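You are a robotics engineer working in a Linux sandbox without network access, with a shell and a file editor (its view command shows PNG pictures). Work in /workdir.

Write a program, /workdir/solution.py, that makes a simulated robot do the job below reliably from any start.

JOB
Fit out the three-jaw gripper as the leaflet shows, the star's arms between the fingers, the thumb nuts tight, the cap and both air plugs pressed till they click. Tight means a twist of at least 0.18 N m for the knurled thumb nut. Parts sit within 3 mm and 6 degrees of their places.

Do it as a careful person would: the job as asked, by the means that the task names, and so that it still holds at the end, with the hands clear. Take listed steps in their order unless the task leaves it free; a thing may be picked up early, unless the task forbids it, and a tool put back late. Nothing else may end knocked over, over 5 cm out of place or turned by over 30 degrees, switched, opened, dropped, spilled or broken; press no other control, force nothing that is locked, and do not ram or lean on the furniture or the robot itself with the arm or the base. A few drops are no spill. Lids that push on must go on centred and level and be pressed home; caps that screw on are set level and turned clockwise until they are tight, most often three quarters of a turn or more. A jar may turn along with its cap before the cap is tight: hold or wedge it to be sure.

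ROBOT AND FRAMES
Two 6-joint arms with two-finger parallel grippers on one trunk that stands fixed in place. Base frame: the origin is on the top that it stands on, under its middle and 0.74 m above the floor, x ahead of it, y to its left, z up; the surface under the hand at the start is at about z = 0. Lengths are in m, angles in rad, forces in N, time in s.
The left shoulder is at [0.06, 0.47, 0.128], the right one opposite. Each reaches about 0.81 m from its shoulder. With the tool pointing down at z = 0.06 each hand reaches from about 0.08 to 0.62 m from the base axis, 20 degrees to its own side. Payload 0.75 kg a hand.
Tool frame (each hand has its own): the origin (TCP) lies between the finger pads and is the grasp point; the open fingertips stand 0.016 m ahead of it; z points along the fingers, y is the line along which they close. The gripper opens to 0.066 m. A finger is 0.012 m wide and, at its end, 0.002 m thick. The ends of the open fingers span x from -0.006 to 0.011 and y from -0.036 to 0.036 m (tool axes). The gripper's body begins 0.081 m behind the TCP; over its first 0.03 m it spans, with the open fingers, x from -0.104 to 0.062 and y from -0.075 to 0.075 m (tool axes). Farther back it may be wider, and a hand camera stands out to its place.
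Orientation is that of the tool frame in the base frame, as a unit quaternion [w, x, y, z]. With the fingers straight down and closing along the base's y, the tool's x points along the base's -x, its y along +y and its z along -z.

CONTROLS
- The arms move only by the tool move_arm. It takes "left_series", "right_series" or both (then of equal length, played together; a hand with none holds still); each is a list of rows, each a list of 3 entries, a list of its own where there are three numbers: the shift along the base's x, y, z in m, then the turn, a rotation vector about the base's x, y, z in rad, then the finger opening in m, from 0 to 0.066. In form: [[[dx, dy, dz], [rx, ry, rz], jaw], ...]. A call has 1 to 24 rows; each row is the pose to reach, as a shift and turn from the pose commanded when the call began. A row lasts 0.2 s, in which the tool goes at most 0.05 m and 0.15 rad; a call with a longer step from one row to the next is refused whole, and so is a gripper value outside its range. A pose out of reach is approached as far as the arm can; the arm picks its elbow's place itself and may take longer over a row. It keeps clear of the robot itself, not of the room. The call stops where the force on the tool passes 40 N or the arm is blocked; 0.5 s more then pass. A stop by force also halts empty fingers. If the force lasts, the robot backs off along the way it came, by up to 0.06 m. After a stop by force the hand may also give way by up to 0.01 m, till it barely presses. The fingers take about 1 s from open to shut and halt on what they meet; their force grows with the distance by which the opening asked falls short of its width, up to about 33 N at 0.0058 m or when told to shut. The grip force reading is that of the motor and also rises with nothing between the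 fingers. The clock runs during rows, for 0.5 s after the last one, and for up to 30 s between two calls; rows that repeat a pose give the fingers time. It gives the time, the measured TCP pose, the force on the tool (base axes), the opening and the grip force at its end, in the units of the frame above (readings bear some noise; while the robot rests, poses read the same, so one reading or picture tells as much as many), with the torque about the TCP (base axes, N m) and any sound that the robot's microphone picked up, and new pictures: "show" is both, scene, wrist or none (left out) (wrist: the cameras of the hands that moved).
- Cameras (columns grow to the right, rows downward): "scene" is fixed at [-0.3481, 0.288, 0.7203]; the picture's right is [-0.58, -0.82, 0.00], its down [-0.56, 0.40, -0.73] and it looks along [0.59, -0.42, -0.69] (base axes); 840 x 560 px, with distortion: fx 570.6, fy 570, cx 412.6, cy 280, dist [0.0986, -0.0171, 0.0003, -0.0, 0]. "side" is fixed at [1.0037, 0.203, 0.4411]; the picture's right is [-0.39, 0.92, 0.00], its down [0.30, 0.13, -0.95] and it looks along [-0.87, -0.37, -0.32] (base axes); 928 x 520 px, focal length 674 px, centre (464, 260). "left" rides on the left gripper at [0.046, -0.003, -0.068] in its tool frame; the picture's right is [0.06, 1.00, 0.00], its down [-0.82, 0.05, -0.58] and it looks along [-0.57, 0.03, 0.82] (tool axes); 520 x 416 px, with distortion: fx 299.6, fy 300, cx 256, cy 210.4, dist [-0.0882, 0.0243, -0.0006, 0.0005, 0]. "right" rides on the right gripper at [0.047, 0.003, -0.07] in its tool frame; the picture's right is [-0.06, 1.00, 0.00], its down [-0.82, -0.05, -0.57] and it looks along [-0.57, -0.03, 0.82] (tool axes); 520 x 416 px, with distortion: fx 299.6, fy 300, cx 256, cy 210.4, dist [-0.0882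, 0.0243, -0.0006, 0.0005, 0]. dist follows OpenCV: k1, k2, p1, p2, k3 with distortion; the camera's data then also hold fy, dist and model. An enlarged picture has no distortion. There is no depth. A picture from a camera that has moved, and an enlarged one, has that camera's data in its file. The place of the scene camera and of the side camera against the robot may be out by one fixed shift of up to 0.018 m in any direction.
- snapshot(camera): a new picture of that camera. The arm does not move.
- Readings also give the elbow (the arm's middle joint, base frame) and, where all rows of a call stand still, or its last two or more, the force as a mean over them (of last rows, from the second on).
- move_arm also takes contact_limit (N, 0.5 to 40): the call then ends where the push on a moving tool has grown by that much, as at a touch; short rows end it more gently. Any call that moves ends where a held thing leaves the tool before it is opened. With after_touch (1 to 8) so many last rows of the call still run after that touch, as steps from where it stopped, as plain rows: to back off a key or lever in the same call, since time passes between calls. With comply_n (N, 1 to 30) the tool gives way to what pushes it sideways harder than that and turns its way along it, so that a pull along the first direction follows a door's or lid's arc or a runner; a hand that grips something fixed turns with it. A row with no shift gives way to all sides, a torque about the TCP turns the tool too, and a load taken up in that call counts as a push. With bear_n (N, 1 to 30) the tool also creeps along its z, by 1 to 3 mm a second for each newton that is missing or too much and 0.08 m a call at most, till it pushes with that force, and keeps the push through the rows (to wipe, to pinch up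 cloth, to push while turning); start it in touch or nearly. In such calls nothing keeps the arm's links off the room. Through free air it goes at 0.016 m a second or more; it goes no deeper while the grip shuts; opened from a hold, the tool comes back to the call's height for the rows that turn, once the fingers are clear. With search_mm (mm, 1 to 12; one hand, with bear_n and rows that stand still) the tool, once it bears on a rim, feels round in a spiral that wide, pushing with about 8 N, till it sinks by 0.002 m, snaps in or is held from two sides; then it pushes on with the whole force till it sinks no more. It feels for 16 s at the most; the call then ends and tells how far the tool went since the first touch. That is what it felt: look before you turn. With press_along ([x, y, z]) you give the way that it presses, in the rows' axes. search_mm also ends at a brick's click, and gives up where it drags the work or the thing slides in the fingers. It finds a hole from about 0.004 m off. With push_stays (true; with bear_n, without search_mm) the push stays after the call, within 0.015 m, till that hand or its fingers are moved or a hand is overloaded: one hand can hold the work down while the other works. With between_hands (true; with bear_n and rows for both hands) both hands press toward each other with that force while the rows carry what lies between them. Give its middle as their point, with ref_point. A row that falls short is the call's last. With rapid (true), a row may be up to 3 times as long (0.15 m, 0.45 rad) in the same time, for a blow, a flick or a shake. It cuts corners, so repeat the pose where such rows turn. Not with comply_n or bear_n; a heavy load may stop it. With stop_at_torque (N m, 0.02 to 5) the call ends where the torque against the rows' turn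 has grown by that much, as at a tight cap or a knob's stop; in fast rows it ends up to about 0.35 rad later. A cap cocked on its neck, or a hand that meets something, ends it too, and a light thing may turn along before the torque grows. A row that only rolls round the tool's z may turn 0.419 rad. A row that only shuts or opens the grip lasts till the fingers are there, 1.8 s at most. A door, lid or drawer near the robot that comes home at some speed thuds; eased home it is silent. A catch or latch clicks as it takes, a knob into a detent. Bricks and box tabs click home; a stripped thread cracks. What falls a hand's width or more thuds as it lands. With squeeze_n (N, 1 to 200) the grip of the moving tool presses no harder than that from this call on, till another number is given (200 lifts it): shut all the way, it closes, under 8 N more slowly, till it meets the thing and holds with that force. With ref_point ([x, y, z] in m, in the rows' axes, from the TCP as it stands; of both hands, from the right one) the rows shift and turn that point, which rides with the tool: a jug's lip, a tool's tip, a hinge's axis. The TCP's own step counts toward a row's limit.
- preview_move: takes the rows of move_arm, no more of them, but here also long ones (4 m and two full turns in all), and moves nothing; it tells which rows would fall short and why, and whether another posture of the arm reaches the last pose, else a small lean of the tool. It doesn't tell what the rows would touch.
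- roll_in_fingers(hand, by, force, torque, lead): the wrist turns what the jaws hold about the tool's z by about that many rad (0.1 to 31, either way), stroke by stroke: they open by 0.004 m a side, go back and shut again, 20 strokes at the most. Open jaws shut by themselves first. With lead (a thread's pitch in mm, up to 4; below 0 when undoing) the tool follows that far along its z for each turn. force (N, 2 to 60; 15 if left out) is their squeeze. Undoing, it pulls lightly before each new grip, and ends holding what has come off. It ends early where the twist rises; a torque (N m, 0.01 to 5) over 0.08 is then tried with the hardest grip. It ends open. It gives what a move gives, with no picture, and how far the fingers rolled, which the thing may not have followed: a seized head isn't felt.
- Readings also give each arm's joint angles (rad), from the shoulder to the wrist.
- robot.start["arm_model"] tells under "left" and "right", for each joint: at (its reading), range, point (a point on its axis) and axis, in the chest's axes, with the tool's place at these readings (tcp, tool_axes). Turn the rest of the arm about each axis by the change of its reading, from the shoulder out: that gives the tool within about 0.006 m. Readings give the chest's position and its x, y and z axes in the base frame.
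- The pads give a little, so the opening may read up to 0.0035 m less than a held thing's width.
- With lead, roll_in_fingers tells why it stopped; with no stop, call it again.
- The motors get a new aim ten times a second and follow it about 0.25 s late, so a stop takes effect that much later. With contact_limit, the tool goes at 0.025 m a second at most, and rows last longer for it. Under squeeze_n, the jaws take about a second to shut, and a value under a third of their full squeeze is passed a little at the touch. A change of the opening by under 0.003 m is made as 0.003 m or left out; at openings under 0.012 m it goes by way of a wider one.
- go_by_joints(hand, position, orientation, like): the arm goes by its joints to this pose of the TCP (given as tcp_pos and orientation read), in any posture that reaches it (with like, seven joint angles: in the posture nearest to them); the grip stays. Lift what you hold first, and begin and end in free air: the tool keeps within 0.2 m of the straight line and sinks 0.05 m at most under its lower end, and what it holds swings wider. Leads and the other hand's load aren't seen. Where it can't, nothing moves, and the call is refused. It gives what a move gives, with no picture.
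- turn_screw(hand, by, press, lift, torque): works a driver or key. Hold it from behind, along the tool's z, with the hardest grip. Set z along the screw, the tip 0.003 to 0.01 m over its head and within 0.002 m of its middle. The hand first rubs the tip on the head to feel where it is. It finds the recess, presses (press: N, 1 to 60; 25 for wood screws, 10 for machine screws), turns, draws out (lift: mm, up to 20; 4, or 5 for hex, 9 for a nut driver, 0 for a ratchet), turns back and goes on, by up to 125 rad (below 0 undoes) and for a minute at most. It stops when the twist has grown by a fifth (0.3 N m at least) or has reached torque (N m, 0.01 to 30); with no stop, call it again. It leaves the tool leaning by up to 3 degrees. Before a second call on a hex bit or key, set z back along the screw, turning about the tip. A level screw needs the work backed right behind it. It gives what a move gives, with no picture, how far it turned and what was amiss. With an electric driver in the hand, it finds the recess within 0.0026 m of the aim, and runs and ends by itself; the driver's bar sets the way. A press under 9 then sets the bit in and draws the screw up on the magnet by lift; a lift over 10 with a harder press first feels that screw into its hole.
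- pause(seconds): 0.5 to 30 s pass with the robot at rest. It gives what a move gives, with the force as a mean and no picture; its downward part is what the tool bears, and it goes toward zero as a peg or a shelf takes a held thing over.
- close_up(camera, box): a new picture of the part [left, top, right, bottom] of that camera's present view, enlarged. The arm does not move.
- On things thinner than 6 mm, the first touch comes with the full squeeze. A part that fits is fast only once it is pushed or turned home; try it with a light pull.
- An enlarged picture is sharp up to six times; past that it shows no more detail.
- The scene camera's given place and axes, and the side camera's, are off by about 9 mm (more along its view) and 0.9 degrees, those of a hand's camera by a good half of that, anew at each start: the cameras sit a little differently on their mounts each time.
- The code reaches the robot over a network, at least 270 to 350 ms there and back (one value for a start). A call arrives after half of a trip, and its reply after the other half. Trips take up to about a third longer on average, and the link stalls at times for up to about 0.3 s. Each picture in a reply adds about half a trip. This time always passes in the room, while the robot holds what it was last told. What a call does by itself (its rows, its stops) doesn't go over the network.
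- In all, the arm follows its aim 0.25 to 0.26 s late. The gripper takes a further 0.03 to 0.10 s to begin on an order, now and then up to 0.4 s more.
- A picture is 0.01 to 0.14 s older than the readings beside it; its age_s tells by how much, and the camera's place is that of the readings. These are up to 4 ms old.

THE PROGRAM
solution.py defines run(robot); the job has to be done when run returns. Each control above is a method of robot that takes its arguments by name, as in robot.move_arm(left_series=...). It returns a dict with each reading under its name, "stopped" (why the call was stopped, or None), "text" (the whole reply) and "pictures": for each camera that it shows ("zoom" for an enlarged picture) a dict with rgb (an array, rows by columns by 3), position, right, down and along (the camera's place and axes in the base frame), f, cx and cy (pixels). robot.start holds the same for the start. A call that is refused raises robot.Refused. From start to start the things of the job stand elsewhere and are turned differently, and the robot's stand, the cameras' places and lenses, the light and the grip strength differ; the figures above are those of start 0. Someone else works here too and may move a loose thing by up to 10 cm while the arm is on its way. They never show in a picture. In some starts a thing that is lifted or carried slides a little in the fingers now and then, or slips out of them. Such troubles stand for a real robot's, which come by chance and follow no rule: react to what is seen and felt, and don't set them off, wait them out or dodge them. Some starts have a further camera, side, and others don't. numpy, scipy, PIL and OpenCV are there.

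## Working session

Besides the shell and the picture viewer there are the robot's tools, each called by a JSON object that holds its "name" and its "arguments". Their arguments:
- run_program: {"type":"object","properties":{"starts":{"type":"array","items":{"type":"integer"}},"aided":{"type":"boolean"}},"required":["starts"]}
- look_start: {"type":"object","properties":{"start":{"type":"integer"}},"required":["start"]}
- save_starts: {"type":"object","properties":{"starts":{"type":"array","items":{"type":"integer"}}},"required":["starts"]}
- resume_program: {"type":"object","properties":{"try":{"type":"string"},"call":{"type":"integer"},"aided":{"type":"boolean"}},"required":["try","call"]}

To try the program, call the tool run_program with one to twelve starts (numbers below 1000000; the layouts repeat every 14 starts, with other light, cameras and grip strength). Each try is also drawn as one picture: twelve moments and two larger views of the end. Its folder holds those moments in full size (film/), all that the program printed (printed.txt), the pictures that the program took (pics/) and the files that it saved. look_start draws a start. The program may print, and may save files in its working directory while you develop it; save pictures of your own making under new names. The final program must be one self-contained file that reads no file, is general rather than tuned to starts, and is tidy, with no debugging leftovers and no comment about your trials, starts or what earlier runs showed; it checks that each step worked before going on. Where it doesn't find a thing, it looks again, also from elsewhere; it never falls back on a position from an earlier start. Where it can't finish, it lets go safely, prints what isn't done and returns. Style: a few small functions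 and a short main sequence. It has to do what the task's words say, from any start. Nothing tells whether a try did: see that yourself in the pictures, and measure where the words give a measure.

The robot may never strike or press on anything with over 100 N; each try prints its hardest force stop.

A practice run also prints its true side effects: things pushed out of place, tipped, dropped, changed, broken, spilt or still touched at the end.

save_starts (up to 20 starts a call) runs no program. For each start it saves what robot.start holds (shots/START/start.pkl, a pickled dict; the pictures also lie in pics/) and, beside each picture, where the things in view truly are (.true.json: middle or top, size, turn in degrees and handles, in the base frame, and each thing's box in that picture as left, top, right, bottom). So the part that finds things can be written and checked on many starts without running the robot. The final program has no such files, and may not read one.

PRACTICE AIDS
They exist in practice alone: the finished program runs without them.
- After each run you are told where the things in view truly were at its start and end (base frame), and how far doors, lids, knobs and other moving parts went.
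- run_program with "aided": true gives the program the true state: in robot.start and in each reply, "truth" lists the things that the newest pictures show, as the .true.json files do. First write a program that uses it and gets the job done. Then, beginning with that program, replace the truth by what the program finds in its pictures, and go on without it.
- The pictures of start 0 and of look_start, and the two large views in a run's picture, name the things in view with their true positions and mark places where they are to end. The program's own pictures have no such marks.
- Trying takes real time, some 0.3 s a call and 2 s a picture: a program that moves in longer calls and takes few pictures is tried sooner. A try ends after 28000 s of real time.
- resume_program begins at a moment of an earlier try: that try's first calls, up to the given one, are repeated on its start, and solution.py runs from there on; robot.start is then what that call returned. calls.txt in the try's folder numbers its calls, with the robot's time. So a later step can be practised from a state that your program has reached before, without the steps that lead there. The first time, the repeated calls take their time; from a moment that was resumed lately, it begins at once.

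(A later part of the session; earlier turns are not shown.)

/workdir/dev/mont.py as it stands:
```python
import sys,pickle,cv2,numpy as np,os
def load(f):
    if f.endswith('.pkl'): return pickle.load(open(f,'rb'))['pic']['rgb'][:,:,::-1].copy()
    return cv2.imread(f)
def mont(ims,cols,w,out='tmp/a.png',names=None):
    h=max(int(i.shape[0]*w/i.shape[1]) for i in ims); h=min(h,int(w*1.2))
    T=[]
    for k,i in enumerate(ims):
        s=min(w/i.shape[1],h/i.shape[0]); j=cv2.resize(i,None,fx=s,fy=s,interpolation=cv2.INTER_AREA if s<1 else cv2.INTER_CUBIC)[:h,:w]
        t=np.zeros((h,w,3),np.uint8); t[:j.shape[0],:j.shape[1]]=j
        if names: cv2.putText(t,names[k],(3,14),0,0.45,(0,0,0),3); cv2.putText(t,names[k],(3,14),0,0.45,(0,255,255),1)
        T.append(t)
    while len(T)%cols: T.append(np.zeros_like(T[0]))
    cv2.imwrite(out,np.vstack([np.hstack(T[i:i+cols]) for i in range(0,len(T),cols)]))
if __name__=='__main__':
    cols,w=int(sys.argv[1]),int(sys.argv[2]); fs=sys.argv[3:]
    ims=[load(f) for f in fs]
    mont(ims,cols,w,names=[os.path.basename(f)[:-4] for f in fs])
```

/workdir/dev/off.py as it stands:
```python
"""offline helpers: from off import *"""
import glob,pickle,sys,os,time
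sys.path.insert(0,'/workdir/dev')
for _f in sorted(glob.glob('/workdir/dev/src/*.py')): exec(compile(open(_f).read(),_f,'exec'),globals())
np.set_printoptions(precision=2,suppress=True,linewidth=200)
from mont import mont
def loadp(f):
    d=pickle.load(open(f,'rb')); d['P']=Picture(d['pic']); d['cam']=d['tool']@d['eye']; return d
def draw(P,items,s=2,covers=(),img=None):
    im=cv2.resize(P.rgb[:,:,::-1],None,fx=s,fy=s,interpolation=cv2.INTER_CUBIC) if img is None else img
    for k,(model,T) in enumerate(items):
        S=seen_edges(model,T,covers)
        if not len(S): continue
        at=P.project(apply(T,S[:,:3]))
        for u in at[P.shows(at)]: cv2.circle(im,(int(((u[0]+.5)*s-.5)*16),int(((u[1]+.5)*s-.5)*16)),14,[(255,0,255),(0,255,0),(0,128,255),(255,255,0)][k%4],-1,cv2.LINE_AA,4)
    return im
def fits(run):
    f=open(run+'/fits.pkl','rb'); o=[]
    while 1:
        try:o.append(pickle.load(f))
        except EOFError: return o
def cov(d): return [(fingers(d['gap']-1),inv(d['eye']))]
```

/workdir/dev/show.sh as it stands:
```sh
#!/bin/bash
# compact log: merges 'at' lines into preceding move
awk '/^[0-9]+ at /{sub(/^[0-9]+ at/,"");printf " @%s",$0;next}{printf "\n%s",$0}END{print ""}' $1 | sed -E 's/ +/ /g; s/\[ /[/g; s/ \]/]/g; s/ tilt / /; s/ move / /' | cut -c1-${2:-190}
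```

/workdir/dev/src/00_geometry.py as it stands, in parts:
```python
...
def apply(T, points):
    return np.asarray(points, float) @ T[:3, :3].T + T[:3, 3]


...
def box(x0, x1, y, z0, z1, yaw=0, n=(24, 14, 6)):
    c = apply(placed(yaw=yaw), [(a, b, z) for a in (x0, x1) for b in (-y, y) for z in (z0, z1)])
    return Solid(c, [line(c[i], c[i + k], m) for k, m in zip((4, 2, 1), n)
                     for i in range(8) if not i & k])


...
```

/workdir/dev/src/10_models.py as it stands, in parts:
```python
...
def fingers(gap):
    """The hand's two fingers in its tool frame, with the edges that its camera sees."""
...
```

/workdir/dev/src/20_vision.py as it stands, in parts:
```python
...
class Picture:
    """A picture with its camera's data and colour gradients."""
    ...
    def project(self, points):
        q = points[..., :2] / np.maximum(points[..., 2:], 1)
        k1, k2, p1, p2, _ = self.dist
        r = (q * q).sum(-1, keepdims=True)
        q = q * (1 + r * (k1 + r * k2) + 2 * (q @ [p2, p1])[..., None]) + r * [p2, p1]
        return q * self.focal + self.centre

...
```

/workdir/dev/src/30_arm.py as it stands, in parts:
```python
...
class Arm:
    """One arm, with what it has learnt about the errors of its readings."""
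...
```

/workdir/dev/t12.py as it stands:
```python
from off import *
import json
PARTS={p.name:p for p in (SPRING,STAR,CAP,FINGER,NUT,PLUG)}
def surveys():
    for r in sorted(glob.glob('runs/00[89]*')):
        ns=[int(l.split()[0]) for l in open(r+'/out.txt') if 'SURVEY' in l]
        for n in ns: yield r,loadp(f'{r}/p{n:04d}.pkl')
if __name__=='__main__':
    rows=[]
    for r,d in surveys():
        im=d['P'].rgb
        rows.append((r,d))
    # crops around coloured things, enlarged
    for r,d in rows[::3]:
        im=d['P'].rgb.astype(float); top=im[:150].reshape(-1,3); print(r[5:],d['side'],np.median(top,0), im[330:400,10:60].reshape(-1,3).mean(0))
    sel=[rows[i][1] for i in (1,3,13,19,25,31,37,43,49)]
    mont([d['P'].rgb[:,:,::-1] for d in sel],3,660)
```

View /workdir/tmp/a.png

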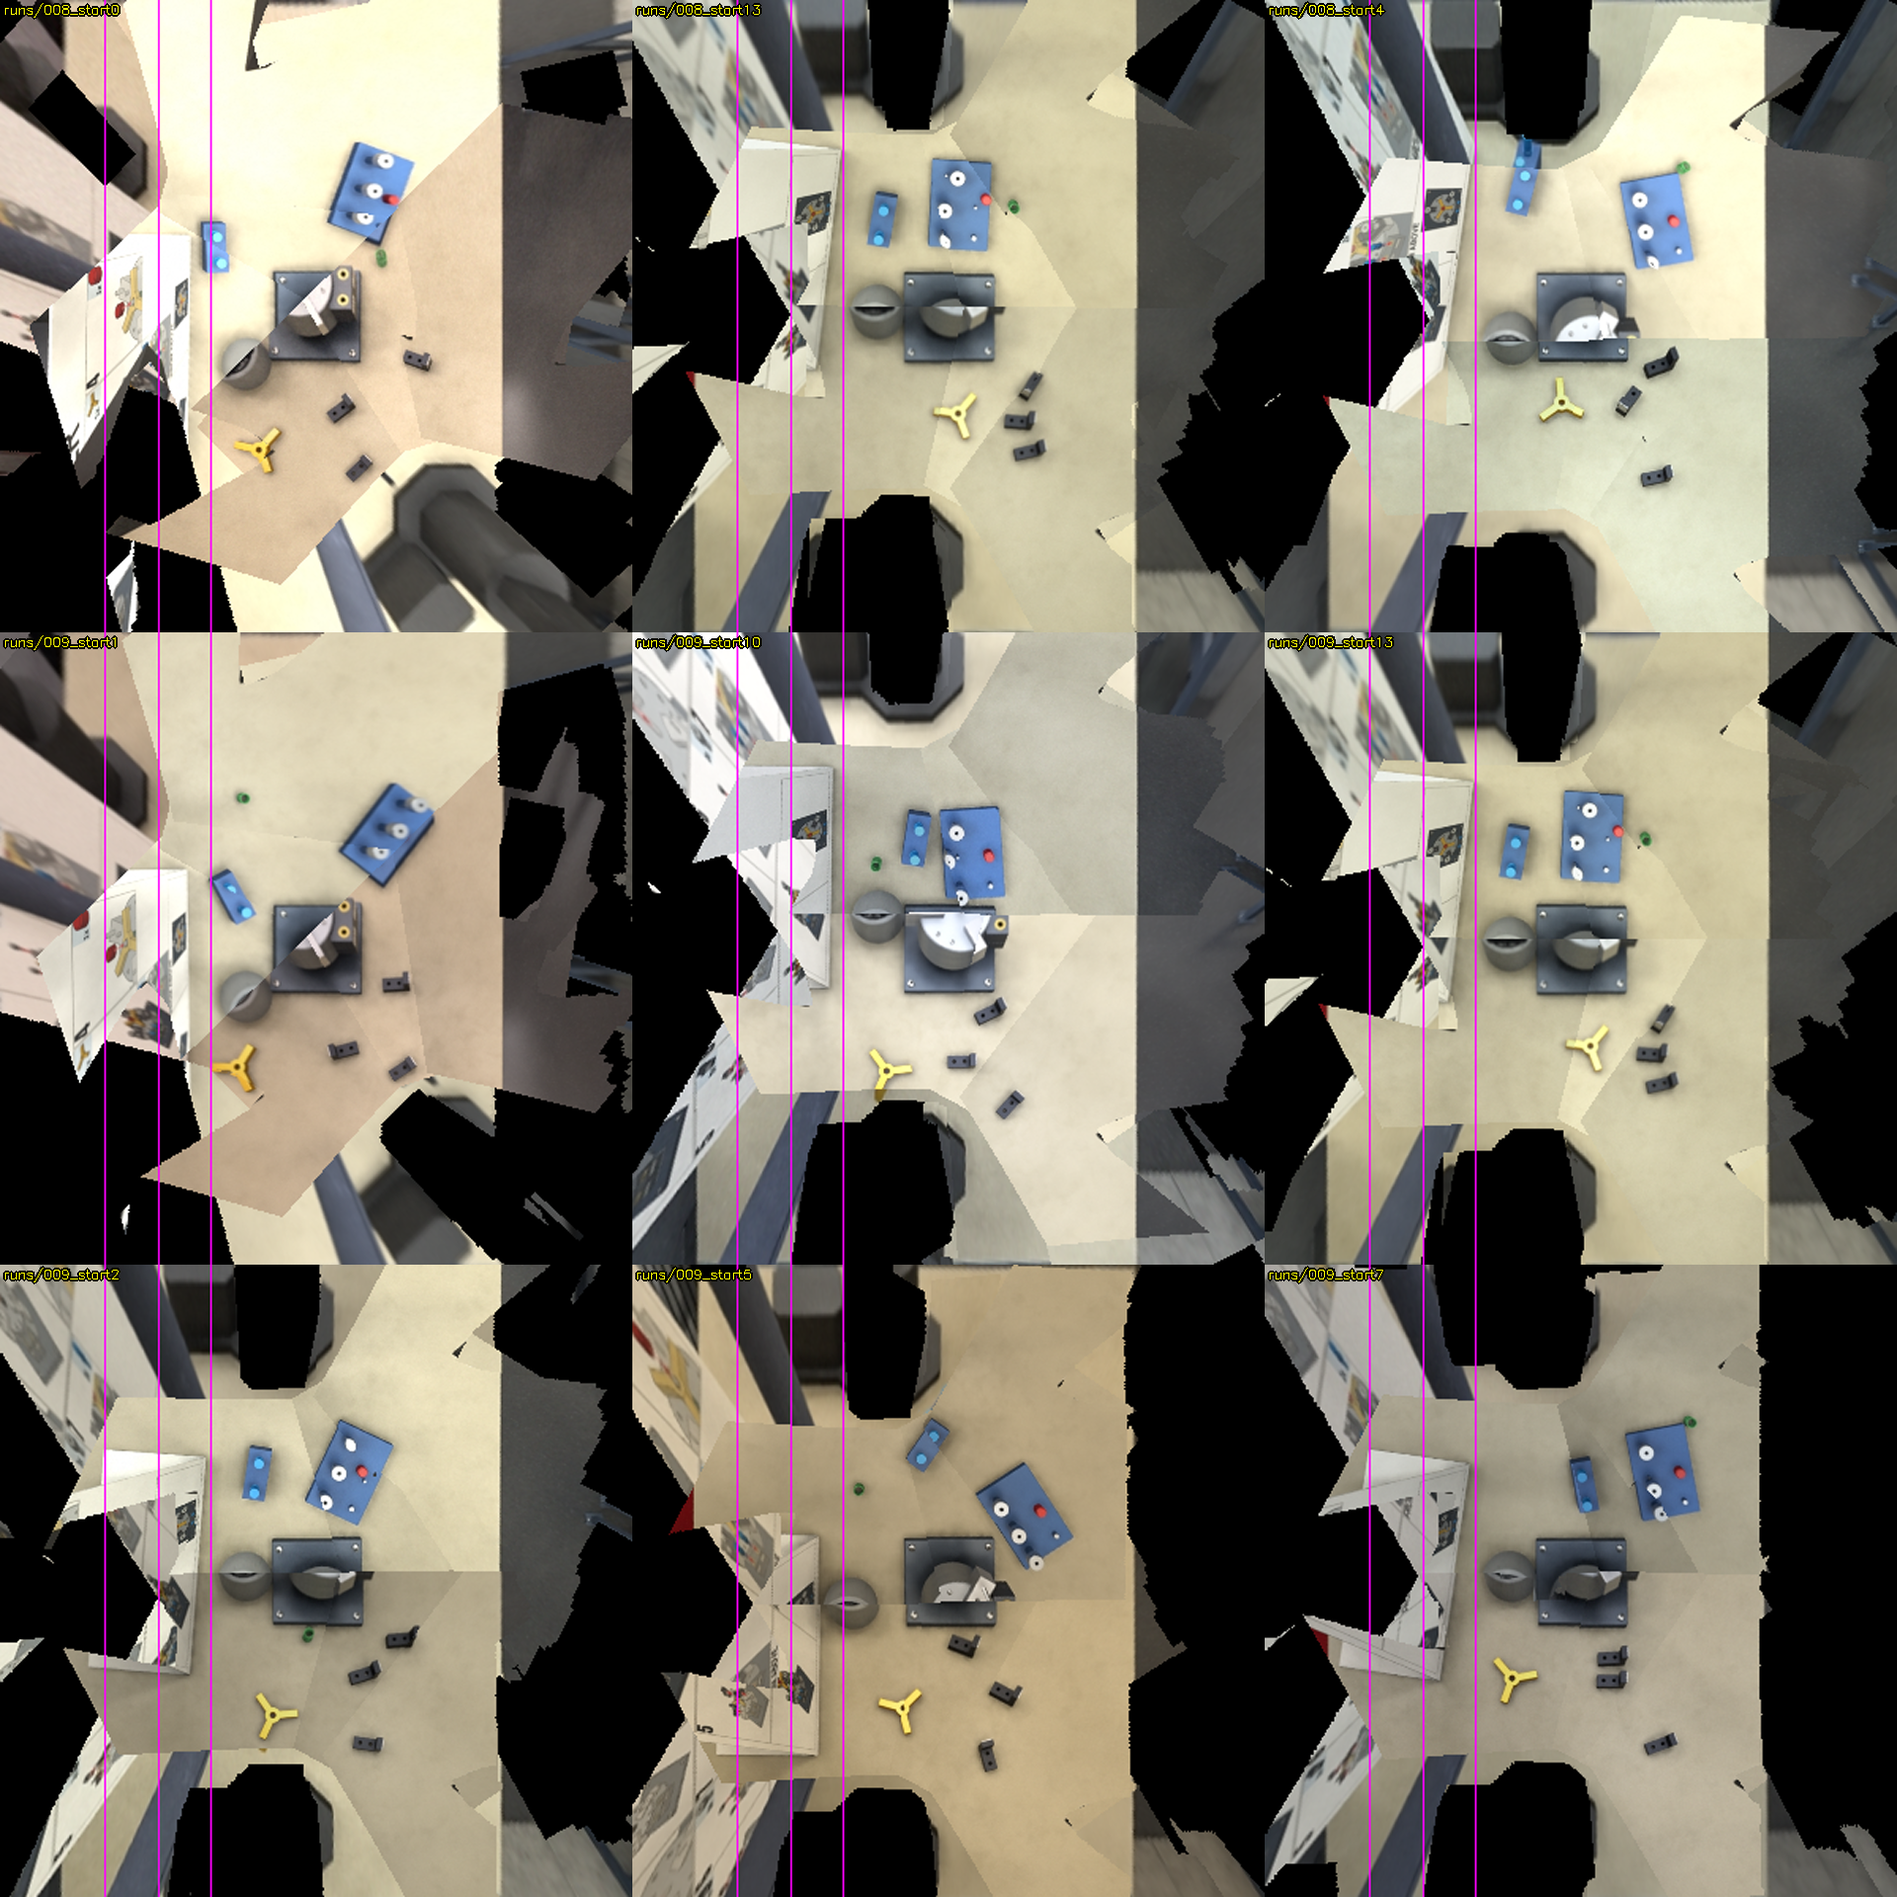

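```bash
cd /workdir && cat > dev/t15.py <<'E'
from t12 import *
C=dict(spring=((70,165,.28,9,.1,9),(0,255,0)),star=((30,66,.42,9,.45,9),(0,255,255)),cap=((-25,18,.38,9,.2,9),(0,0,255)),plug=((180,208,.3,9,.3,9),(255,255,0)),
 board=((208,245,.3,9,.15,9),(255,0,0)),table=((20,75,.11,.36,.42,9),(150,190,200)),finger=((-99,360,0,.5,0,.45),(0,0,0)))
T=[]
rows=[d for r,d in surveys()]
for i in (0,1,3,12,15,19,21,25,28,31,33,37,39,43,46,49):
    d=rows[i]; P=d['P']; im=P.rgb.astype(np.float32); w=np.median(im[:150,130:390].reshape(-1,3),0)
    h,s,v=cv2.cvtColor(cv2.GaussianBlur(im,(0,0),.7)/w*np.float32((.8,.76,.64)),cv2.COLOR_RGB2HSV).transpose(2,0,1); h=np.where(h>320,h-360,h)
    o=np.full(im.shape,255,np.uint8)
    for n,((a,b,c,e,f,g),col) in list(C.items())[::-1]:
        o[(h>a)&(h<=b)&(s>=c)&(s<e)&(v>=f)&(v<g)]=col
    T.append(o)
mont(T,4,500)
E
python3 dev/t15.py; grep -h "heard" runs/01*/out.txt | cut -c1-200 | head -8;  dev/show.sh runs/013_start5/out.txt 130 | grep -A1 -E "STROKE 1[5-9]|TIGHT" | grep -E "STROKE|TIGHT" | head -20; dev/show.sh runs/013_start5/out.txt 150 | sed -n '/PLAN plug/,/PLAN finger/p' | tail -24 | cut -c1-130
```

```text
135    . l move  t322 [ -0.4  -0.2 132.5] tilt [ 0.3 -0.7] F [ 0.4 -7.2 12.9] gap 17.0 g33  heard: snap
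73    . l move  t148 [75.4 20.9 94.6] tilt [0.1 0.4] F [-5.7 16.  26.6] gap 14.2 g33  heard: snap
76    . l move  t155 [78.8 20.  90.5] tilt [ 0.3 -0.4] F [-2.6  2.6 18.8] gap 23.5 g1  heard: snap
281 STROKE 15 None [-0.51 0.05 0.05] -118.68933521141027
289 STROKE 16 None [-0.42 -0.08 0.07] -118.0458877134716
297 STROKE 17 None [-0.46 -0.08 0.04] -118.38232904682984
305 STROKE 18 stopped in row 5 (left hand): the torque grew by the amount asked; the commanded pose is now the measured one [-0.29
306 TIGHT 0 None [0.28 -0.17 0.26] -29.777554022499647
307 TIGHT 1 None [0.22 -0.19 0.35] -32.71809029557798
308 TIGHT 2 None [0.09 -0.18 0.36] -35.47376920963141
309 TIGHT 3 None [-0.05 -0.24 0.45] -38.17023858206044
310 TIGHT 4 None [-0.19 -0.23 0.45] -40.7108456443065
311 TIGHT 5 None [-0.16 -0.19 0.4] -43.88806174909573
312 TIGHT 6 None [-0.2 -0.16 0.36] -47.099944089976454
313 TIGHT 7 None [-0.1 -0.11 0.38] -49.44705820127408
314 TIGHT 8 None [-0.08 -0.23 0.14] -57.550902533894345
315 TIGHT 9 None [-0.13 -0.17 0.26] -63.94834999544209
316 TIGHT 10 None [0.1 -0.02 0.19] -71.11172932275062
317 TIGHT 11 None [0.25 -0.23 -0.04] -78.9734873303324
318 TIGHT 12 None [0.3 -0.21 0.05] -85.87312481646734
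319 TIGHT 13 None [0.34 0.14 0.17] -92.1984511558778
56 . l t133 [76.5 21.3 111.8] [-0. -0.2] F [0.4 -2. 4.7] gap 14.3 g32 @ [-0.28 -0.13 16.06] [0.1 -0. 0.1] tq [0.2 0.2 0.01]
57 . l t134 [76.7 21.2 110.4] [0. -0.3] F [1.2 -2.5 3.4] gap 14.3 g33 @ [-0.04 -0.3 14.66] [0.2 -0.1 0.2] tq [0.19 0.17 0.01]
58 . l t135 [76.5 21.5 107.] [-0.2 0.1] F [-0.2 -0.3 2.9] gap 14.3 g33 @ [-0.41 0.25 11.22] [-0.2 0.2 0.1] tq [0.11 0.02 0.03]
59 . l t136 [77.1 21.2 105.6] [-0.3 -0.1] F [1. -2.4 3.9] gap 14.3 g33 @ [0.12 -0.19 9.83] [-0.2 -0.1 -0.] tq [0.28 0.08 -0.02]
60 . l t138 [77.1 21.1 104.3] [-0.3 -0.2] F [-1. -2.5 3.8] gap 14.3 g32 @ [0.16 -0.36 8.54] [-0.1 -0.1 0.1] tq [0.24 0.19 -0.01]
61 . l t139 [76.8 21. 103.] [-0.3 -0.2] F [-0.4 -2.9 5.] gap 14.3 g33 @ [-0.15 -0.46 7.24] [-0.1 -0.1 0.1] tq [0.23 0.16 0.03]
62 . l t140 [76.5 21.1 100.5] [-0.3 -0.2] F [0.4 -2.8 4.8] gap 14.3 g33 @ [-0.46 -0.37 4.74] [-0.1 -0.1 0.1] tq [0.25 0.17 0.01]
63 . l t141 [76.6 21.6 97.2] [-0.1 -0.2] F [0.9 -4.3 4.8] gap 14.3 g33 @ [-0.26 0.09 1.43] [0.1 -0.1 0.1] tq [0.18 0.12 0.03]
64 . l t142 [76.8 21.6 95.9] [-0.1 -0.2] F [0.3 -2.2 4.3] gap 14.3 g33 @ [-0.07 0.09 0.13] [0.1 -0.1 0.1] tq [0.24 0.13 0.03]
65 . l t143 [76.8 21.6 95.6] [-0.2 -0.3] F [0.6 -4.4 12.8] gap 14.3 g33 @ [-0.12 0.05 -0.17] [0. -0.2 0.1] tq [0.26 0.13 -0.04]
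66 . l t144 [76.7 21.5 95.6] [-0.1 -0.2] F [-1.7 2.4 10.7] gap 14.3 g33 @ [-0.17 -0.01 -0.17] [0.1 -0.1 -0.1] tq [0.04 0.19 0.]
67 . l t145 [76.7 21.5 95.6] [-0.1 -0.2] F [-1.1 0.5 12.2] gap 14.3 g33 @ [-0.17 -0.01 -0.17] [0.1 -0.1 -0.1] tq [0.17 0.23 0.06]
68 . l t146 [76.7 21.3 95.6] [-0.1 -0.2] F [-1.4 0.5 16.7] gap 14.3 g33 @ [-0.17 -0.21 -0.17] [0.1 -0.1 -0.1] tq [0.28 0.29 0.06]
69 . l t148 [76.7 21.1 95.5] [0. -0.4] F [-0.3 0.6 20.2] gap 14.3 g33 @ [-0.09 -0.54 -0.25] [0.3 -0.2 -0.1] tq [0.36 0.31 0.03]
70 . l t149 [76.7 20.9 95.4] [0. -0.4] F [-1.2 0.1 22.4] gap 14.3 g33 @ [-0.09 -0.74 -0.35] [0.3 -0.2 -0.1] tq [0.37 0.32 0.01]
71 . l t150 [76.7 20.8 95.4] [0.1 -0.6] F [-3.4 3.5 23.5] gap 14.3 g33 @ [-0.01 -0.87 -0.33] [0.5 -0.3 -0.1] tq [0.31 0.3 0.04]
72 . l t151 [76.7 20.8 95.4] [0.1 -0.6] F [-2.8 2. 24.1] gap 14.3 g33 @ [-0.01 -0.87 -0.33] [0.5 -0.3 -0.1] tq [0.3 0.26 0.]
73 . l t152 [76.7 20.8 95.4] [0.1 -0.6] F [-7. 9.7 21.] gap 14.3 g33 @ [-0.01 -0.87 -0.33] [0.5 -0.3 -0.1] tq [-0.02 -0.01 -0.05]
74 . l t153 [76.7 20.8 95.3] [0.1 -0.6] F [-6. 8.3 26.4] gap 14.3 g34 @ [-0.01 -0.87 -0.43] [0.5 -0.3 -0.1] tq [0.39 0.18 -0.06]
76 . l t155 [78.8 20. 90.5] [0.3 -0.4] F [-2.6 2.6 18.8] gap 23.5 g1 heard: snap
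77 . l t157 [76.4 25.9 112.2] [-1.6 3.4] F [-2.1 3.7 -4.9] gap 23.2 g0 
79 . l t163 [80.6 174.2 216.9] [-0.3 1.8] F [5.8 -7.4 3.] gap 23.2 g0 
80 . l t166 [82.5 331.4 242.3] [1.1 1.6] F [5.6 -4.5 3.6] gap 23.2 g0 
80 PLAN finger right 19.68066535442287
```

View /workdir/tmp/a.png

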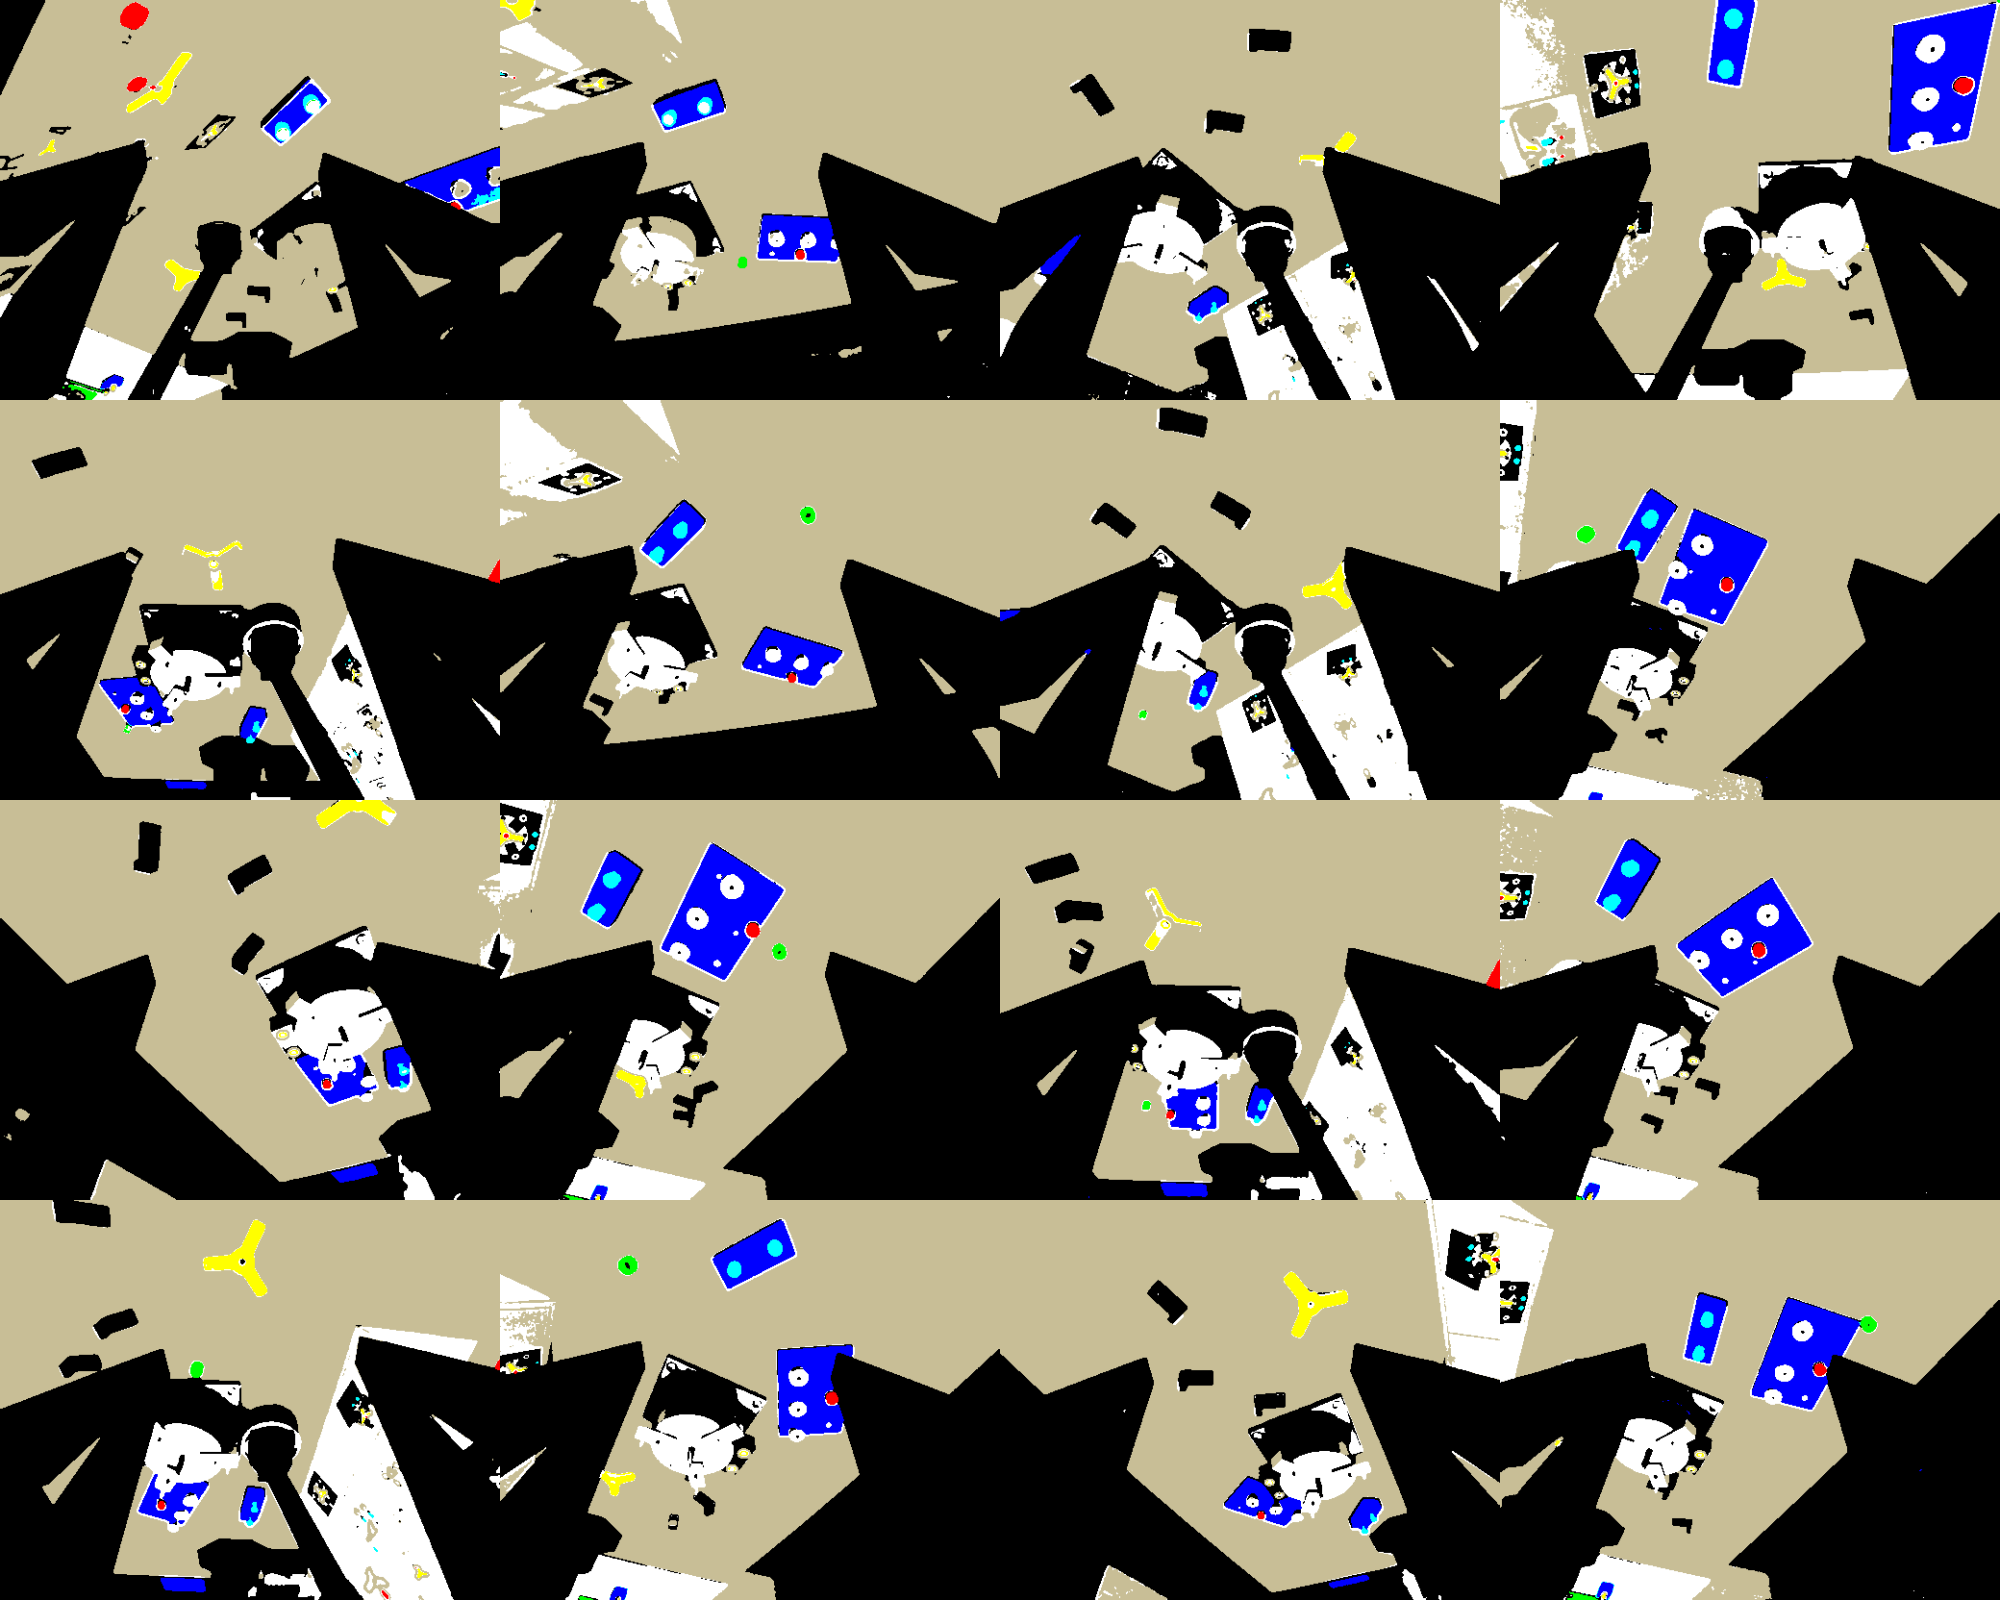

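```bash
cd /workdir && cat > dev/t16.py <<'E'
from off import *
class Rb: pass
T=[]
for s,cam in ((0,'scene'),(0,'side'),(5,'scene')):
    r=Rb(); r.start=pickle.load(open(f'shots/{s}/start.pkl','rb'))
    if cam not in r.start['pictures']: continue
    P=Picture(r.start['pictures'][cam]); im=np.clip((P.rgb[:,:,::-1]/255.)**.55*255,0,255).astype(np.uint8); im=cv2.resize(im,None,fx=3,fy=3,interpolation=cv2.INTER_CUBIC)
    for side in ('left','right'):
        a=Arm(r,side); V=inv(P.read)@a.read
        o=draw(P,[([box(-104,62,75,-111,-81)],V),(fingers(66),V)],3,img=im.copy())
        c=(P.project(apply(V,(0,0,-80)))*3).astype(int); w=330
        o=cv2.copyMakeBorder(o,w,w,w,w,0); T.append(o[max(c[1],0):c[1]+2*w,c[0]:c[0]+2*w])
mont(T,3,620)
E
python3 dev/t16.py
```

```text
(no output)
```

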